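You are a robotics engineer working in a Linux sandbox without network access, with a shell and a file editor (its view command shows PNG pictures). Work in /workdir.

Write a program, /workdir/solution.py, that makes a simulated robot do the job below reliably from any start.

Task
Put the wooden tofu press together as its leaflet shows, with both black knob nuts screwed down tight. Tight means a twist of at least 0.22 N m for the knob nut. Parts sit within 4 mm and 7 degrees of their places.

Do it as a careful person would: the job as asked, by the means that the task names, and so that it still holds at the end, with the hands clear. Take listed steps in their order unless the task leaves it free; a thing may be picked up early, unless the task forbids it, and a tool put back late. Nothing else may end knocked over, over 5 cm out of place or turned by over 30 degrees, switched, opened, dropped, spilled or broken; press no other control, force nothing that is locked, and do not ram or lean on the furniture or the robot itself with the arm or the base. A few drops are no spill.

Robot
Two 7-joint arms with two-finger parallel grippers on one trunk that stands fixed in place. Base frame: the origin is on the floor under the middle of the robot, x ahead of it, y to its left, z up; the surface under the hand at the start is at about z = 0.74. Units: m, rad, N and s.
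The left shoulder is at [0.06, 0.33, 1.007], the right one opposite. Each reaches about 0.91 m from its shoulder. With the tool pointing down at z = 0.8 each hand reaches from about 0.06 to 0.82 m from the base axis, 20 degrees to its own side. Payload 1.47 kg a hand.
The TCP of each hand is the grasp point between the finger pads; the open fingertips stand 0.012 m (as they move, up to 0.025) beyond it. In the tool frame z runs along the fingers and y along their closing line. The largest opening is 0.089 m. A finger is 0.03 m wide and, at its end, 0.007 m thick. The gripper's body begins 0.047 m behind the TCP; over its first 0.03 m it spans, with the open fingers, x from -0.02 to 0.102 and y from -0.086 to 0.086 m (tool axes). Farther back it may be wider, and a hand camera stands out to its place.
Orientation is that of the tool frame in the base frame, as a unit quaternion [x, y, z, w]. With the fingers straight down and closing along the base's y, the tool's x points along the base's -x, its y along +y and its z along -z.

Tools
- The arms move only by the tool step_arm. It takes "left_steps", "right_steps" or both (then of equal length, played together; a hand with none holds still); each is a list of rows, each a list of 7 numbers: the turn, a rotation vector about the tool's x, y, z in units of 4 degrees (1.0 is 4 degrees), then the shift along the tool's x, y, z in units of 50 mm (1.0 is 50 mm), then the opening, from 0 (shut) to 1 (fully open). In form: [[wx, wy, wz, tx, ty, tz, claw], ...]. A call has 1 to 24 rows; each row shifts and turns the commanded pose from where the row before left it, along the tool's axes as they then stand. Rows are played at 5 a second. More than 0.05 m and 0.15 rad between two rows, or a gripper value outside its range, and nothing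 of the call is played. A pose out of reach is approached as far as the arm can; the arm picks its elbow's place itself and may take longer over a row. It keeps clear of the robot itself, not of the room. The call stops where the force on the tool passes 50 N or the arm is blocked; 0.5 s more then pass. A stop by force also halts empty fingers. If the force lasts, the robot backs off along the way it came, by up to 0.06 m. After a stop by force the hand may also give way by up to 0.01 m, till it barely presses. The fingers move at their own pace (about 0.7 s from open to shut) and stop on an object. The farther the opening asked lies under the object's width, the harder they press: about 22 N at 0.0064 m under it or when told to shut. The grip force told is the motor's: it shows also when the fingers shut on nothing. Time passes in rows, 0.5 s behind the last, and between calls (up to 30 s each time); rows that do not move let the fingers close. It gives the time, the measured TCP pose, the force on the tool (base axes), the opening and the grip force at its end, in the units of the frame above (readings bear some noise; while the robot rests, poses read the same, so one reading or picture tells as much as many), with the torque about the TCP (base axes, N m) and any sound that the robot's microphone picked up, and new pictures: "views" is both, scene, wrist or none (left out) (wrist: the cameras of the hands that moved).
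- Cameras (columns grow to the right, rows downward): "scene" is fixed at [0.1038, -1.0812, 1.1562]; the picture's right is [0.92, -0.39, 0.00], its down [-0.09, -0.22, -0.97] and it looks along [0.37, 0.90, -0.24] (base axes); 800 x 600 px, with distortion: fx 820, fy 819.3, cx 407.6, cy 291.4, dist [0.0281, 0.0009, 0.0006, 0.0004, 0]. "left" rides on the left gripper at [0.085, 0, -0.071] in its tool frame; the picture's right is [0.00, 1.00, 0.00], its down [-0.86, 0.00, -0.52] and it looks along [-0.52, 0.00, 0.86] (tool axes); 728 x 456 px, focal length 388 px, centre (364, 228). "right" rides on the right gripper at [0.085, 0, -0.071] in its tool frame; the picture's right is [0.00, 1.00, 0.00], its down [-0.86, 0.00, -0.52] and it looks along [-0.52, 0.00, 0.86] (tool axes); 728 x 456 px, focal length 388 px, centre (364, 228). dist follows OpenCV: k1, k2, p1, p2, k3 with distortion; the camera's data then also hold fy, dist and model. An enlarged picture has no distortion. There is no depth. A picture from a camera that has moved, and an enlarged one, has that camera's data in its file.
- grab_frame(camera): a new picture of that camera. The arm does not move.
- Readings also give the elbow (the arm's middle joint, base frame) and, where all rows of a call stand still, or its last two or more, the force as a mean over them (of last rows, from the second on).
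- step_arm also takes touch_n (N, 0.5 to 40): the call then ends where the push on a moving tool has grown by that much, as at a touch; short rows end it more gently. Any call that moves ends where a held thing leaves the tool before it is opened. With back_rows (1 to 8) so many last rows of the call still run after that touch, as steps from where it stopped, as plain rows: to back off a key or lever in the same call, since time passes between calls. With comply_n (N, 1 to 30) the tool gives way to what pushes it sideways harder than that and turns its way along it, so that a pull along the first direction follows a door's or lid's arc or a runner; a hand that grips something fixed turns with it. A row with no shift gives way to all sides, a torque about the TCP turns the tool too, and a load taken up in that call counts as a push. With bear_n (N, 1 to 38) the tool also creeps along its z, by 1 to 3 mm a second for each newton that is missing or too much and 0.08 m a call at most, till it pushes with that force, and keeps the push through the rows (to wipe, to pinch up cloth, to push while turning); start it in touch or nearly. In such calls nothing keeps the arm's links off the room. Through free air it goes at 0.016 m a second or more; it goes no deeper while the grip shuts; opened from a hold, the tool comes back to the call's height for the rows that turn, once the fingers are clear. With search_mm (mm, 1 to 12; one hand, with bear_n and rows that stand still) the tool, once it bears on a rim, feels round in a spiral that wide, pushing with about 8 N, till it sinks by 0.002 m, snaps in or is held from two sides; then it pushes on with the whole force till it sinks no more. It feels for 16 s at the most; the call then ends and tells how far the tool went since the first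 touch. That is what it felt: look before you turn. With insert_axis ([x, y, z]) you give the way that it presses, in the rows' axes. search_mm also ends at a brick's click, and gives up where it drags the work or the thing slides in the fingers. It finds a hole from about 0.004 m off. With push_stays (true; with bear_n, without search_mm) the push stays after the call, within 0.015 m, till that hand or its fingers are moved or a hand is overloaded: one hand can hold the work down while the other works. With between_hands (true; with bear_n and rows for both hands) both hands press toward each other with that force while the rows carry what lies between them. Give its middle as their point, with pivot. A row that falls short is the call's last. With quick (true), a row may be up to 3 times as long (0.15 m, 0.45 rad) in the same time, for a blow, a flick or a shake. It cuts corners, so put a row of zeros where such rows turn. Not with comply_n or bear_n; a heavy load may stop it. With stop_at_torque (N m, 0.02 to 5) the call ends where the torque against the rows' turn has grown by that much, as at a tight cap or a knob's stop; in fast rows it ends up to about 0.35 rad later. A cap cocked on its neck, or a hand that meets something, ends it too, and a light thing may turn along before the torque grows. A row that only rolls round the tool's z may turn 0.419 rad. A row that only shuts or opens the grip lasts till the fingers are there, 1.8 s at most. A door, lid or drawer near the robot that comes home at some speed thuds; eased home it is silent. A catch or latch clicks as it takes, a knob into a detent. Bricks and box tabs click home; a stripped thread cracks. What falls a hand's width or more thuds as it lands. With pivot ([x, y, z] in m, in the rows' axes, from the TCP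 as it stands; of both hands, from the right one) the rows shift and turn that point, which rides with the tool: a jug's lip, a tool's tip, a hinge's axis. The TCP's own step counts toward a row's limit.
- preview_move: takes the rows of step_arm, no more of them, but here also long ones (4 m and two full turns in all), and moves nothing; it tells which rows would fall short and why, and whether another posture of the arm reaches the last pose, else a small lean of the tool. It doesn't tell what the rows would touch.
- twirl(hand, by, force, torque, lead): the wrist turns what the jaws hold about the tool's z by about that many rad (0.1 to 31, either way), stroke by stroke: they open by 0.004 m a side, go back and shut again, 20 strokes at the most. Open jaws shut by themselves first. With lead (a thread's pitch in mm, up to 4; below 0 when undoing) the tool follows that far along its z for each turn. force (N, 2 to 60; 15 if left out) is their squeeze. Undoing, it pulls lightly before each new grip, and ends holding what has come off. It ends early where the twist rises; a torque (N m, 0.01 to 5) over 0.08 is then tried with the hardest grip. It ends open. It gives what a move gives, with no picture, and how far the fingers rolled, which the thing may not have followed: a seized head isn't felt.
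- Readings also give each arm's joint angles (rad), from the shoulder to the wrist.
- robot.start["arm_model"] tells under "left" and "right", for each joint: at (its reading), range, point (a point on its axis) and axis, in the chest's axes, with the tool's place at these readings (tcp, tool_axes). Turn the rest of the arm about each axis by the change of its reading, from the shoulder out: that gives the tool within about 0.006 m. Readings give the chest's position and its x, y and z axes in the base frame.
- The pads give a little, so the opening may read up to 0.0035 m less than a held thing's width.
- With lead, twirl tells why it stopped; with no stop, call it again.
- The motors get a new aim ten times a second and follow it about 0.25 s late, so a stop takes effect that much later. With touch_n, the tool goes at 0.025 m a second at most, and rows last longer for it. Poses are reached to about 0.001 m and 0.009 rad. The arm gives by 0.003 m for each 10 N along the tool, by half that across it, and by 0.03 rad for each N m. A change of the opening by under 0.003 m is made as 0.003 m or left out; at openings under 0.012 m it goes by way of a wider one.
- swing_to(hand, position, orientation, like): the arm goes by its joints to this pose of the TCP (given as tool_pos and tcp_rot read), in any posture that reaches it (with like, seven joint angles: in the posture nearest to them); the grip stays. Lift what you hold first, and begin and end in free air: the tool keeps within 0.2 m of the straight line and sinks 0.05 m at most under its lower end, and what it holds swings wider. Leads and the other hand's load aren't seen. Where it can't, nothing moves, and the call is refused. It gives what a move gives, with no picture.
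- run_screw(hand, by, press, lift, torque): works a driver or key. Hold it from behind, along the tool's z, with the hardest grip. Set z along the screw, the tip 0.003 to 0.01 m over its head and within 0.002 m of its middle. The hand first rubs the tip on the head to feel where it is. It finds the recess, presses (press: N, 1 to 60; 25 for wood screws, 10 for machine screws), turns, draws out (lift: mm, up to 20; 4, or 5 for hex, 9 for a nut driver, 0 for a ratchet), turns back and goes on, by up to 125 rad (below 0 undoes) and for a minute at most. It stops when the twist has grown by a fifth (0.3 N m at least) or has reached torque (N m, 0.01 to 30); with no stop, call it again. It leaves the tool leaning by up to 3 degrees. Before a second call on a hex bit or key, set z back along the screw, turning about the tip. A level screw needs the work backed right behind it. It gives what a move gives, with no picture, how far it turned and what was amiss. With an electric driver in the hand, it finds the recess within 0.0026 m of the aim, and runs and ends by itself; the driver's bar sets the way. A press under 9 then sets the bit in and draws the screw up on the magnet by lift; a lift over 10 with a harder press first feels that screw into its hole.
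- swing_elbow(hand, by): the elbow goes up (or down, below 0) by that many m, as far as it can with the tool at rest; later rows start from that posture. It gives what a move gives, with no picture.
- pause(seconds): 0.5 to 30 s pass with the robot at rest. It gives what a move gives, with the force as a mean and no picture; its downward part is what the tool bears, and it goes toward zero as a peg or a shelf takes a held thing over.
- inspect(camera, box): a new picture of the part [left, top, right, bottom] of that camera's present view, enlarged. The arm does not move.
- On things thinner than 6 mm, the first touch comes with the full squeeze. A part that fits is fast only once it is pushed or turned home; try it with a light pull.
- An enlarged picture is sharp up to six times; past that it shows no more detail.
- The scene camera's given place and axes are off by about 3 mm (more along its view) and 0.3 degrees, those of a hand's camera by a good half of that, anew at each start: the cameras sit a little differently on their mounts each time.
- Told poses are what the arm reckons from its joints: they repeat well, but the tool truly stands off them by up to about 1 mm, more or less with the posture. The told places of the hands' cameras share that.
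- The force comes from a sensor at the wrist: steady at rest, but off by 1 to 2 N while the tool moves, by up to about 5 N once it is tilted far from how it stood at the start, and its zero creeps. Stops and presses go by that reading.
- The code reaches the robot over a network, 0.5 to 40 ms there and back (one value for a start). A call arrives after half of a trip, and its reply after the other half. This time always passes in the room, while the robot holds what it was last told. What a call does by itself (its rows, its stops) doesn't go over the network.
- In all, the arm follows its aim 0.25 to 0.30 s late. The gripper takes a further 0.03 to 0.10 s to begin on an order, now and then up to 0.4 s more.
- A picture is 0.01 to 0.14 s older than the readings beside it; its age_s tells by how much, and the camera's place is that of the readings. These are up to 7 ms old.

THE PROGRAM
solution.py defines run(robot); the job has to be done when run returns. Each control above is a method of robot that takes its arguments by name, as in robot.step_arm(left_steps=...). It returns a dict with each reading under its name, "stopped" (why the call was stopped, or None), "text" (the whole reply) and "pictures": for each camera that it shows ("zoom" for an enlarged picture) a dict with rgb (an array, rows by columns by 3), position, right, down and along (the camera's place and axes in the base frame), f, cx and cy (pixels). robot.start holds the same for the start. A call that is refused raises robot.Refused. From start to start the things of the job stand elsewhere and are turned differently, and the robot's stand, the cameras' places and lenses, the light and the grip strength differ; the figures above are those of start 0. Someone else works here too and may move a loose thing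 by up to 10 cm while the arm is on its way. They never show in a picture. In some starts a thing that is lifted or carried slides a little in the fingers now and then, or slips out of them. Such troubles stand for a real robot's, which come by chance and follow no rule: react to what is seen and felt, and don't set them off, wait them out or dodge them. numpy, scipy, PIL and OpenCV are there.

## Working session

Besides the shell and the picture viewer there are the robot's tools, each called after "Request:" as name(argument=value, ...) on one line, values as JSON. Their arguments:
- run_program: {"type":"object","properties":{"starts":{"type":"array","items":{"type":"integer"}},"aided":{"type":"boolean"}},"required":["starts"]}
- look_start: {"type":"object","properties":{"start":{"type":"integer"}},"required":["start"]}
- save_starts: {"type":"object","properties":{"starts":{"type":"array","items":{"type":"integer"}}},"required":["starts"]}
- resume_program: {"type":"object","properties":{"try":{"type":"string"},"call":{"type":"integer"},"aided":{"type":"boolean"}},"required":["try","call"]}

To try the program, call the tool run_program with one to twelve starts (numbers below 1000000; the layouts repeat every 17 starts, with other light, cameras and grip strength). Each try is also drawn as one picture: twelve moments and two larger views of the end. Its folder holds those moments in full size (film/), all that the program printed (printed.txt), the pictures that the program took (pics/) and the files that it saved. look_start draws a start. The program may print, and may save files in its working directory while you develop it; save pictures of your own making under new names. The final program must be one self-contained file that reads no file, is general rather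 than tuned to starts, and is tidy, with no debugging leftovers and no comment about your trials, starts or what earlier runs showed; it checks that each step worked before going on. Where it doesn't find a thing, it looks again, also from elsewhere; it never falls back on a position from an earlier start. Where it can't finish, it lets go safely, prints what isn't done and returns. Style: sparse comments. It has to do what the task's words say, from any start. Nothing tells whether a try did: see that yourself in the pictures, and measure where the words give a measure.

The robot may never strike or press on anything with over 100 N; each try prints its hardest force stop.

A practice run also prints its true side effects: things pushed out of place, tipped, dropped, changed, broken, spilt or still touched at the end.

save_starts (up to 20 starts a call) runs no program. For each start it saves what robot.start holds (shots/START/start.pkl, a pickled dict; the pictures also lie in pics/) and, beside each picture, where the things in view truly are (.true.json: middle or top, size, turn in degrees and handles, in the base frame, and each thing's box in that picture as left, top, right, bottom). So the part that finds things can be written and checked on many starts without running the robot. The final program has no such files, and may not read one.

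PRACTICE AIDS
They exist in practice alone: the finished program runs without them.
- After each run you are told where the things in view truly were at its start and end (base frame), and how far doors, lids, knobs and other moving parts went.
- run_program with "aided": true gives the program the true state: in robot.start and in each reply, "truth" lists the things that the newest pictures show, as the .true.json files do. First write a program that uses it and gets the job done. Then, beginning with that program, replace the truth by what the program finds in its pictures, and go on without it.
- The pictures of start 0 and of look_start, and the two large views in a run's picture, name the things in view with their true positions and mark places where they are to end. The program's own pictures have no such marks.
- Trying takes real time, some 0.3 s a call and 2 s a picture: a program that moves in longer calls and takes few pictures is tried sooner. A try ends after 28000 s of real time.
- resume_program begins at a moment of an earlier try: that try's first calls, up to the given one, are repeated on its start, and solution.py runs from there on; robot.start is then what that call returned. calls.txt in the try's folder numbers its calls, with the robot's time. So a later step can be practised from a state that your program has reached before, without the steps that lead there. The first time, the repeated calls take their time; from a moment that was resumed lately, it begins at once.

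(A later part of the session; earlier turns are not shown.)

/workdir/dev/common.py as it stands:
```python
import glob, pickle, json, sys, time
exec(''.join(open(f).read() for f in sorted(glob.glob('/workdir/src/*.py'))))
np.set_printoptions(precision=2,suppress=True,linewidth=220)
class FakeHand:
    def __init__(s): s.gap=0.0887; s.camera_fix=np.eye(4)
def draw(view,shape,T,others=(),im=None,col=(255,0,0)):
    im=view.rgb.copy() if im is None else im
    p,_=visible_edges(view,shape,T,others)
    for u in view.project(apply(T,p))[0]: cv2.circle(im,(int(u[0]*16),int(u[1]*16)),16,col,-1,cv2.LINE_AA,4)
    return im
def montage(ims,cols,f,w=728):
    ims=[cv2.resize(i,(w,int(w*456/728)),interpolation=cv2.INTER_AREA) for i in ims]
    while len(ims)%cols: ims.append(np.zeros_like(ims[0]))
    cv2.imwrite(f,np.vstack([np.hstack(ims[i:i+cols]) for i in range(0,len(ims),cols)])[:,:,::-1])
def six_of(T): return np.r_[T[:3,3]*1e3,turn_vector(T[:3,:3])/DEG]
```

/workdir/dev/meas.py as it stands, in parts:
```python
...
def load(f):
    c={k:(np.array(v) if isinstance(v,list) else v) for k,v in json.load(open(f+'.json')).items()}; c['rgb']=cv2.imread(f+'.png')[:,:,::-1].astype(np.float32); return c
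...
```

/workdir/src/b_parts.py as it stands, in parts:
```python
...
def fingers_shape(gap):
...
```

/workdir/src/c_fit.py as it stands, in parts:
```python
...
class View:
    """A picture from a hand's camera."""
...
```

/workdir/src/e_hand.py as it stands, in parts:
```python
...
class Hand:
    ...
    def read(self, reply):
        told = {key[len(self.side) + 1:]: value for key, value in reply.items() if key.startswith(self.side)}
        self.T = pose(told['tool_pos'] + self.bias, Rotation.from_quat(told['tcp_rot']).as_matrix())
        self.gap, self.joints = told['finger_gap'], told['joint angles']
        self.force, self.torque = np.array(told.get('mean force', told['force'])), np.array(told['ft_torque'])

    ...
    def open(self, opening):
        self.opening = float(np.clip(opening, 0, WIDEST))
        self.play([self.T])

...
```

Request:
run_program(starts=[7])

```text
start 7: the program ran to its end; ended at 132 s after 78 calls; force stops 0; side effects: none; picture: runs/007_start7/film.png
truly, at the start (base frame, m): tofu press base middle [0.703, 0.058, 0.811], turned -113.0 degrees; ribbed drain board middle [0.512, 0.337, 0.749], turned -101.0 degrees; grooved side board middle [0.725, 0.309, 0.779], turned -87.0 degrees; end board middle [0.679, 0.256, 0.774], turned -87.0 degrees; grooved side board middle [0.773, 0.311, 0.779], turned -87.0 degrees; end board middle [0.675, 0.356, 0.774], turned -87.0 degrees; pressing lid middle [0.523, -0.17, 0.767], turned 65.0 degrees; round pressing block middle [0.886, -0.25, 0.753], turned 101.0 degrees; stop sleeve middle [0.732, -0.152, 0.79], turned 95.0 degrees; stop sleeve middle [0.738, -0.216, 0.79], turned 95.0 degrees; cross bar middle [0.547, 0.133, 0.749], turned 91.0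 degrees; knob nut middle [0.611, -0.238, 0.749], turned 100.0 degrees; knob nut middle [0.77, -0.303, 0.749], turned 173.0 degrees; silver divider middle [0.617, 0.585, 0.784], turned -90.0 degrees; silver divider middle [0.652, 0.585, 0.784], turned -90.0 degrees; copper divider middle [0.687, 0.585, 0.784], turned -90.0 degrees
truly, at the end (base frame, m): tofu press base middle [0.703, 0.058, 0.811], turned -113.0 degrees; ribbed drain board middle [0.512, 0.337, 0.749], turned -101.0 degrees; grooved side board middle [0.725, 0.309, 0.779], turned -87.0 degrees; end board middle [0.679, 0.256, 0.774], turned -87.0 degrees; grooved side board middle [0.773, 0.311, 0.779], turned -87.0 degrees; end board middle [0.675, 0.356, 0.774], turned -87.0 degrees; pressing lid middle [0.523, -0.17, 0.767], turned 65.0 degrees; round pressing block middle [0.886, -0.25, 0.753], turned 101.0 degrees; stop sleeve middle [0.732, -0.152, 0.79], turned 95.0 degrees; stop sleeve middle [0.738, -0.216, 0.79], turned 95.0 degrees; cross bar middle [0.547, 0.133, 0.749], turned 91.0 degrees; knob nut middle [0.611, -0.238, 0.749], turned 100.0 degrees; knob nut middle [0.77, -0.303, 0.749], turned 173.0 degrees; red gift box left front ear middle [0.502, -0.557, 0.741], turned to -0.0 degrees (shut 90.0, open 0.0); silver divider middle [0.617, 0.585, 0.784], turned -90.0 degrees; red gift box front wall middle [0.501, -0.67, 0.741], turned to 0.0 degrees (shut 90.0, open 0.0)
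truly, parts that move: red gift box left outer wall turns from 90 (shut) to 0 (open) degrees: -0 at the start, -0 to -0 on the way, -0 at the end; red gift box left wall top turns from 90 (shut) to 0 (open) degrees: 0 at the start, 0 to 0 on the way, 0 at the end; red gift box left front ear turns from 90 (shut) to 0 (open) degrees: -0 at the start, -0 to -0 on the way, -0 at the end; red gift box front wall turns from 90 (shut) to 0 (open) degrees: 0 at the start, 0 to 0 on the way, 0 at the end
[0.74, 0.51, 0.46] [0.70237331 0.05475804 0.73802012]
left -135 0.43268763923667336 [ 0.34  0.6   0.04  1.22 -0.03  1.23  2.33] [0.0008 0.0049] [-0.3 -0.5  0.8]
left -45 0.11334805435952033 [ 0.19  0.65  0.28  1.18 -0.18  1.16  0.84] [0.0003 0.0036] [-0.5 -0.6  0.5]
left 45 0.11334805435952033 [ 0.1   0.7   0.56  1.17 -0.4   1.19 -0.55] [0.0008 0.0092] [-0.5 -0.9  0.7]
left 135 0.43268763923667336 [-0.07  0.74  0.84  1.21 -0.56  1.32 -2.04] [0.0009 0.0073] [-0.9 -0.5  0.8]
right -135 0.517200237838308 [ 0.77  0.67 -0.31  1.18  0.21  1.15 -2.41] [0.0015 0.0068] [ 1.2 -0.4 -0.5]
right -45 0.3293348742791755 [ 0.89  0.76 -0.54  1.11  0.41  1.11 -0.94] [0.0007 0.0016] [ 1.1 -0.1 -0.9]
right 45 0.3293348742791755 [ 0.93  0.82 -0.77  1.09  0.61  1.16  0.48] [0.0017 0.0038] [ 1.1  0.  -1. ]
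right 135 0.5172002378383094 [ 1.06  0.88 -1.02  1.14  0.78  1.31  1.97] [0.001  0.0026] [ 0.7 -0.3 -1. ]
```

Request:
run_program(starts=[4,10,11,14])

```text
start 4: the program ran to its end; ended at 132 s after 78 calls; force stops 0; side effects: none; picture: runs/008_start4/film.png
truly, at the start (base frame, m): tofu press base middle [0.671, 0.068, 0.811], turned -87.0 degrees; ribbed drain board middle [0.803, 0.355, 0.749], turned -62.0 degrees; grooved side board middle [0.602, 0.316, 0.779], turned -83.0 degrees; end board middle [0.561, 0.26, 0.774], turned -83.0 degrees; grooved side board middle [0.649, 0.322, 0.779], turned -83.0 degrees; end board middle [0.548, 0.36, 0.774], turned -83.0 degrees; pressing lid middle [0.508, -0.265, 0.767], turned -177.0 degrees; round pressing block middle [0.59, -0.145, 0.753], turned 90.0 degrees; stop sleeve middle [0.712, -0.179, 0.79], turned 86.0 degrees; stop sleeve middle [0.708, -0.243, 0.79], turned 86.0 degrees; cross bar middle [0.47, 0.012, 0.749], turned -98.0 degrees; knob nut middle [0.644, -0.313, 0.749], turned 162.0 degrees; knob nut middle [0.555, 0.099, 0.749], turned 154.0 degrees; green drying rack middle [0.602, 0.316, 0.751], turned -83.0 degrees; baked mooncake middle [0.527, -0.395, 0.761], turned -100.0 degrees; cooling board middle [0.572, -0.395, 0.745], turned -90.0 degrees
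truly, at the end (base frame, m): tofu press base middle [0.671, 0.068, 0.811], turned -87.0 degrees; ribbed drain board middle [0.803, 0.355, 0.749], turned -62.0 degrees; grooved side board middle [0.602, 0.316, 0.779], turned -83.0 degrees; end board middle [0.561, 0.26, 0.774], turned -83.0 degrees; grooved side board middle [0.649, 0.322, 0.779], turned -83.0 degrees; end board middle [0.548, 0.36, 0.774], turned -83.0 degrees; pressing lid middle [0.508, -0.265, 0.767], turned -177.0 degrees; round pressing block middle [0.59, -0.145, 0.753], turned 90.0 degrees; stop sleeve middle [0.712, -0.179, 0.79], turned 86.0 degrees; stop sleeve middle [0.708, -0.243, 0.79], turned 86.0 degrees; cross bar middle [0.47, 0.012, 0.749], turned -98.0 degrees; knob nut middle [0.644, -0.313, 0.749], turned 162.0 degrees; knob nut middle [0.555, 0.099, 0.749], turned 154.0 degrees; silver divider middle [0.567, 0.585, 0.784], turned -90.0 degrees; red gift box left front ear middle [0.452, -0.557, 0.741], turned to -0.0 degrees (shut 90.0, open 0.0); red gift box front wall middle [0.451, -0.67, 0.741], turned to 0.0 degrees (shut 90.0, open 0.0)
truly, parts that move: red gift box left front ear turns from 90 (shut) to 0 (open) degrees: -0 at the start, -0 to -0 on the way, -0 at the end; red gift box front wall turns from 90 (shut) to 0 (open) degrees: 0 at the start, 0 to 0 on the way, 0 at the end; red gift box left outer wall turns from 90 (shut) to 0 (open) degrees: -0 at the start, -0 to -0 on the way, -0 at the end
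[0.74, 0.52, 0.47] [0.66878249 0.06515965 0.74162039]
left -135 0.4270447801398517 [ 0.15  0.47  0.29  1.44 -0.14  1.17  2.4 ] [0.001  0.0024] [-1.   0.2  0.6]
left -45 0.1111111111111114 [-0.02  0.55  0.54  1.39 -0.31  1.11  0.92] [0.0007 0.0036] [-0.3  0.2  0.5]
left 45 0.1111111111111114 [-0.12  0.62  0.81  1.38 -0.5   1.15 -0.47] [0.0006 0.0129] [-0.7  0.2  0.6]
left 135 0.4270447801398517 [-0.27  0.71  1.07  1.4  -0.66  1.31 -1.95] [0.0012 0.0032] [-0.5  0.1  0.3]
right -135 0.5128754064521531 [ 0.86  0.57 -0.35  1.33  0.21  1.1  -2.43] [0.0007 0.0041] [ 0.1 -0.7 -0.5]
right -45 0.2499999999999999 [ 1.    0.66 -0.58  1.26  0.4   1.06 -0.95] [0.0008 0.0055] [ 0.1 -0.7 -0.5]
right 45 0.2499999999999999 [ 1.07  0.75 -0.84  1.25  0.63  1.13  0.44] [0.0011 0.006 ] [-0.1 -0.5 -0.8]
right 135 0.5128754064521531 [ 1.21  0.82 -1.1   1.29  0.79  1.27  1.94] [0.0006 0.0061] [ 0.4 -0.6 -0.7]

start 10: the program ran to its end; ended at 131 s after 79 calls; force stops 0; side effects: none; picture: runs/008_start10/film.png
truly, at the start (base frame, m): tofu press base middle [0.696, 0.151, 0.811], turned 2.0 degrees; ribbed drain board middle [0.535, 0.366, 0.749], turned 2.0 degrees; grooved side board middle [0.691, 0.361, 0.779], turned -98.0 degrees; end board middle [0.637, 0.318, 0.774], turned -98.0 degrees; grooved side board middle [0.739, 0.355, 0.779], turned -98.0 degrees; end board middle [0.651, 0.417, 0.774], turned -98.0 degrees; pressing lid middle [0.562, -0.16, 0.767], turned 117.0 degrees; round pressing block middle [0.63, -0.038, 0.753], turned -3.0 degrees; stop sleeve middle [0.753, -0.133, 0.79], turned 97.0 degrees; stop sleeve middle [0.761, -0.197, 0.79], turned 97.0 degrees; cross bar middle [0.5, 0.192, 0.749], turned -81.0 degrees; knob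 nut middle [0.667, -0.186, 0.749], turned 29.0 degrees; knob nut middle [0.809, -0.064, 0.749], turned 115.0 degrees; baked mooncake middle [0.577, -0.345, 0.761], turned -100.0 degrees; cooling board middle [0.622, -0.345, 0.745], turned -90.0 degrees; green tea mooncake middle [0.667, -0.345, 0.761], turned -75.0 degrees
truly, at the end (base frame, m): tofu press base middle [0.696, 0.151, 0.811], turned 2.0 degrees; ribbed drain board middle [0.535, 0.366, 0.749], turned 2.0 degrees; grooved side board middle [0.691, 0.361, 0.779], turned -98.0 degrees; end board middle [0.637, 0.318, 0.774], turned -98.0 degrees; grooved side board middle [0.739, 0.355, 0.779], turned -98.0 degrees; end board middle [0.651, 0.417, 0.774], turned -98.0 degrees; pressing lid middle [0.562, -0.16, 0.767], turned 117.0 degrees; round pressing block middle [0.63, -0.038, 0.753], turned -3.0 degrees; stop sleeve middle [0.753, -0.133, 0.79], turned 97.0 degrees; stop sleeve middle [0.761, -0.197, 0.79], turned 97.0 degrees; cross bar middle [0.5, 0.192, 0.749], turned -81.0 degrees; knob nut middle [0.667, -0.186, 0.749], turned 29.0 degrees; knob nut middle [0.809, -0.064, 0.749], turned 115.0 degrees; red gift box front wall middle [0.501, -0.62, 0.741], turned to 0.0 degrees (shut 90.0, open 0.0); silver divider middle [0.617, 0.635, 0.784], turned -90.0 degrees; red gift box left front ear middle [0.501, -0.507, 0.741], turned to -0.0 degrees (shut 90.0, open 0.0)
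truly, parts that move: red gift box front wall turns from 90 (shut) to 0 (open) degrees: 0 at the start, 0 to 0 on the way, 0 at the end; red gift box left front ear turns from 90 (shut) to 0 (open) degrees: -0 at the start, -0 to -0 on the way, -0 at the end; red gift box right front ear turns from 90 (shut) to 0 (open) degrees: -0 at the start, -0 to -0 on the way, -0 at the end
[0.76, 0.52, 0.5] [0.69869991 0.14765883 0.74113413]
left -135 0.42711947748873025 [ 0.02  0.47  0.29  1.44 -0.13  1.17  2.4 ] [0.0008 0.0057] [ 0.8 -0.2  0.7]
left -45 0.1111111111111114 [-0.16  0.54  0.54  1.4  -0.31  1.1   0.92] [0.0008 0.0041] [ 1.  -0.3  0.5]
left 45 0.1111111111111114 [-0.25  0.62  0.81  1.38 -0.5   1.16 -0.48] [0.0008 0.0075] [ 0.6 -0.2  0.4]
left 135 0.42711947748873025 [-0.43  0.72  1.11  1.41 -0.68  1.31 -1.94] [0.0009 0.0062] [0.7 0.  0.6]
right -135 0.7397099742340342 [ 0.84  0.73 -0.27  1.11  0.2   1.06 -2.41] [0.0004 0.0033] [-0.3  0.2 -0.4]
right -45 0.7233552930786573 [ 1.05  0.67 -0.53  1.35  0.43  0.79 -0.97] [0.0004 0.0042] [ 0.   0.5 -0.6]
right 45 0.6944444444444446 [ 1.14  0.75 -0.8   1.32  0.72  0.87  0.38] [0.0004 0.004 ] [ 0.1  0.9 -0.8]
right 135 0.7225708530787556 [ 1.12  0.92 -0.99  1.07  0.83  1.23  1.98] [0.001  0.0036] [ 0.1  0.6 -0.8]

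start 11: the program ran to its end; ended at 132 s after 79 calls; force stops 0; side effects: none; picture: runs/008_start11/film.png
truly, at the start (base frame, m): tofu press base middle [0.522, 0.146, 0.811], turned 98.0 degrees; ribbed drain board middle [0.424, 0.387, 0.749], turned -141.0 degrees; grooved side board middle [0.587, 0.402, 0.779], turned -102.0 degrees; end board middle [0.529, 0.362, 0.774], turned -102.0 degrees; grooved side board middle [0.634, 0.392, 0.779], turned -102.0 degrees; end board middle [0.549, 0.46, 0.774], turned -102.0 degrees; pressing lid middle [0.351, -0.063, 0.767], turned -86.0 degrees; round pressing block middle [0.648, 0.08, 0.753], turned -123.0 degrees; stop sleeve middle [0.483, -0.095, 0.79], turned 111.0 degrees; stop sleeve middle [0.506, -0.155, 0.79], turned 111.0 degrees; cross bar middle [0.339, 0.169, 0.749], turned -82.0 degrees; knob nut middle [0.343, -0.207, 0.749], turned 135.0 degrees; knob nut middle [0.719, -0.143, 0.749], turned 168.0 degrees; green drying rack middle [0.587, 0.402, 0.751], turned -102.0 degrees; green peg stand middle [0.494, -0.125, 0.755], turned -69.0 degrees; baked mooncake middle [0.427, -0.295, 0.761], turned -100.0 degrees
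truly, at the end (base frame, m): tofu press base middle [0.522, 0.146, 0.811], turned 98.0 degrees; ribbed drain board middle [0.424, 0.387, 0.749], turned -141.0 degrees; grooved side board middle [0.587, 0.402, 0.779], turned -102.0 degrees; end board middle [0.529, 0.362, 0.774], turned -102.0 degrees; grooved side board middle [0.634, 0.392, 0.779], turned -102.0 degrees; end board middle [0.549, 0.46, 0.774], turned -102.0 degrees; pressing lid middle [0.351, -0.063, 0.767], turned -86.0 degrees; round pressing block middle [0.648, 0.08, 0.753], turned -123.0 degrees; stop sleeve middle [0.483, -0.095, 0.79], turned 111.0 degrees; stop sleeve middle [0.506, -0.155, 0.79], turned 111.0 degrees; cross bar middle [0.339, 0.169, 0.749], turned -82.0 degrees; knob nut middle [0.343, -0.207, 0.749], turned 135.0 degrees; knob nut middle [0.719, -0.143, 0.749], turned 168.0 degrees; silver divider middle [0.467, 0.685, 0.784], turned -90.0 degrees; silver divider middle [0.502, 0.685, 0.784], turned -90.0 degrees; copper divider middle [0.537, 0.685, 0.784], turned -90.0 degrees
truly, parts that move: red gift box front wall turns from 90 (shut) to 0 (open) degrees: 0 at the start, 0 to 0 on the way, 0 at the end; red gift box right outer wall turns from 90 (shut) to 0 (open) degrees: -0 at the start, -0 to -0 on the way, -0 at the end
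[0.81, 0.59, 0.53] [0.52179639 0.14506151 0.74344938]
left -135 0.3730801684776313 [0.28 0.01 0.04 2.   0.   1.13 2.3 ] [0.0004 0.0073] [ 0.1 -0.8  0.9]
left -45 0.0 [ 0.24  0.17  0.11  1.8  -0.03  1.17  0.75] [0.0005 0.0063] [ 0.1 -0.9  0.3]
left 45 0.0 [ 0.19  0.17  0.25  1.81 -0.04  1.17 -0.71] [0.0008 0.003 ] [ 0.2 -0.8  0.2]
left 135 0.3730801684776313 [ 0.12  0.01  0.31  2.    0.    1.14 -2.3 ] [0.0008 0.0076] [ 0.2 -0.7  0.7]
right -135 0.46993777454451297 [ 0.56  0.47  0.37  1.44 -0.18  1.18 -2.21] [0.0009 0.0039] [ 0.5  0.5 -0.6]
right -45 0.2313227184795848 [ 0.73  0.48  0.14  1.41 -0.08  1.08 -0.7 ] [0.0002 0.002 ] [ 0.5  0.4 -0.7]
right 45 0.12627825152258976 [ 0.83  0.48 -0.09  1.4   0.06  1.09  0.7 ] [0.0004 0.0094] [ 0.4  0.  -0.5]
right 135 0.4267606378160563 [ 1.04  0.47 -0.36  1.45  0.18  1.17  2.21] [0.001  0.0018] [ 0.3  0.4 -0.5]

start 14: the program ran to its end; ended at 132 s after 78 calls; force stops 0; side effects: none; picture: runs/008_start14/film.png
truly, at the start (base frame, m): tofu press base middle [0.642, -0.077, 0.811], turned -176.0 degrees; ribbed drain board middle [0.447, 0.26, 0.749], turned 97.0 degrees; grooved side board middle [0.609, 0.172, 0.779], turned -101.0 degrees; end board middle [0.552, 0.132, 0.774], turned -101.0 degrees; grooved side board middle [0.656, 0.163, 0.779], turned -101.0 degrees; end board middle [0.571, 0.231, 0.774], turned -101.0 degrees; pressing lid middle [0.474, -0.304, 0.767], turned -44.0 degrees; round pressing block middle [0.489, -0.194, 0.753], turned -69.0 degrees; stop sleeve middle [0.736, -0.211, 0.79], turned 92.0 degrees; stop sleeve middle [0.737, -0.274, 0.79], turned 92.0 degrees; cross bar middle [0.477, 0.005, 0.749], turned -89.0 degrees; knob nut middle [0.403,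 -0.024, 0.749], turned -13.0 degrees; knob nut middle [0.729, -0.386, 0.749], turned -118.0 degrees; green drying rack middle [0.609, 0.172, 0.751], turned -101.0 degrees; baked mooncake middle [0.527, -0.445, 0.761], turned -100.0 degrees; cooling board middle [0.572, -0.445, 0.745], turned -90.0 degrees
truly, at the end (base frame, m): tofu press base middle [0.642, -0.077, 0.811], turned -176.0 degrees; ribbed drain board middle [0.447, 0.26, 0.749], turned 97.0 degrees; grooved side board middle [0.609, 0.172, 0.779], turned -101.0 degrees; end board middle [0.552, 0.132, 0.774], turned -101.0 degrees; grooved side board middle [0.656, 0.163, 0.779], turned -101.0 degrees; end board middle [0.571, 0.231, 0.774], turned -101.0 degrees; pressing lid middle [0.474, -0.304, 0.767], turned -44.0 degrees; round pressing block middle [0.489, -0.194, 0.753], turned -69.0 degrees; stop sleeve middle [0.736, -0.211, 0.79], turned 92.0 degrees; stop sleeve middle [0.737, -0.274, 0.79], turned 92.0 degrees; cross bar middle [0.477, 0.005, 0.749], turned -89.0 degrees; knob nut middle [0.403, -0.024, 0.749], turned -13.0 degrees; knob nut middle [0.729, -0.386, 0.749], turned -118.0 degrees; silver divider middle [0.567, 0.535, 0.784], turned -90.0 degrees; red gift box left front ear middle [0.452, -0.607, 0.741], turned to -0.0 degrees (shut 90.0, open 0.0); silver divider middle [0.602, 0.535, 0.784], turned -90.0 degrees
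truly, parts that move: red gift box left outer wall turns from 90 (shut) to 0 (open) degrees: -0 at the start, -0 to -0 on the way, -0 at the end; red gift box left wall top turns from 90 (shut) to 0 (open) degrees: 0 at the start, 0 to 0 on the way, 0 at the end; red gift box left inner wall turns from 90 (shut) to 0 (open) degrees: 0 at the start, 0 to 0 on the way, 0 at the end; red gift box left front ear turns from 90 (shut) to 0 (open) degrees: -0 at the start, -0 to -0 on the way, -0 at the end
[0.78, 0.57, 0.49] [ 0.64142854 -0.07413483  0.74305478]
left -135 0.4710727535538565 [ 0.23  0.7   0.56  1.14 -0.36  1.31  2.49] [0.0003 0.0035] [ 1.  -0.2  0.9]
left -45 0.2499999999999999 [-0.01  0.66  0.83  1.38 -0.56  1.06  1.04] [0.0004 0.0049] [ 1.2 -0.4  0.9]
left 45 0.2499999999999999 [-0.04  0.78  1.08  1.35 -0.79  1.16 -0.35] [0.0007 0.0045] [ 0.5 -0.3  1. ]
left 135 0.471072753553855 [ 0.05  0.95  1.19  1.09 -0.89  1.5  -1.95] [0.0005 0.0064] [ 1.  -0.   0.7]
right -135 0.40151369991849306 [ 0.36  0.5   0.13  1.34 -0.06  1.31 -2.29] [0.0004 0.0065] [-0.1  1.1 -0.8]
right -45 0.027777777777777693 [ 0.52  0.52 -0.09  1.31  0.05  1.22 -0.77] [0.0009 0.0015] [-0.1  0.9 -0.7]
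right 45 0.027777777777777693 [ 0.64  0.55 -0.37  1.3   0.21  1.24  0.63] [0.0006 0.0051] [-0.4  0.7 -0.7]
right 135 0.40151369991849306 [ 0.83  0.57 -0.65  1.34  0.35  1.34  2.11] [0.0011 0.0091] [-0.7  0.9 -0.8]
```

```bash
cd /workdir && cat >> dev/common.py <<'EOF'
def load_views(f):
    H={'left':FakeHand(),'right':FakeHand()}; V=[]
    for name,side,d,gap,q in pickle.load(open(f,'rb')):
        v=View.__new__(View); v.hand=H[side]; v.hand.side=side; v.__dict__.update(d); v.fingers=fingers_shape(round(gap,3)); v.blurs={}; v.name=name; V.append(v)
    return H,V
EOF
python3 - <<'EOF'
exec(open('/workdir/dev/common.py').read())
H,V=load_views('/workdir/runs/007_start7/views.pkl')
montage([v.rgb for v in V],3,'/workdir/dev/m.png',600)
EOF
```

```text
(no output)
```

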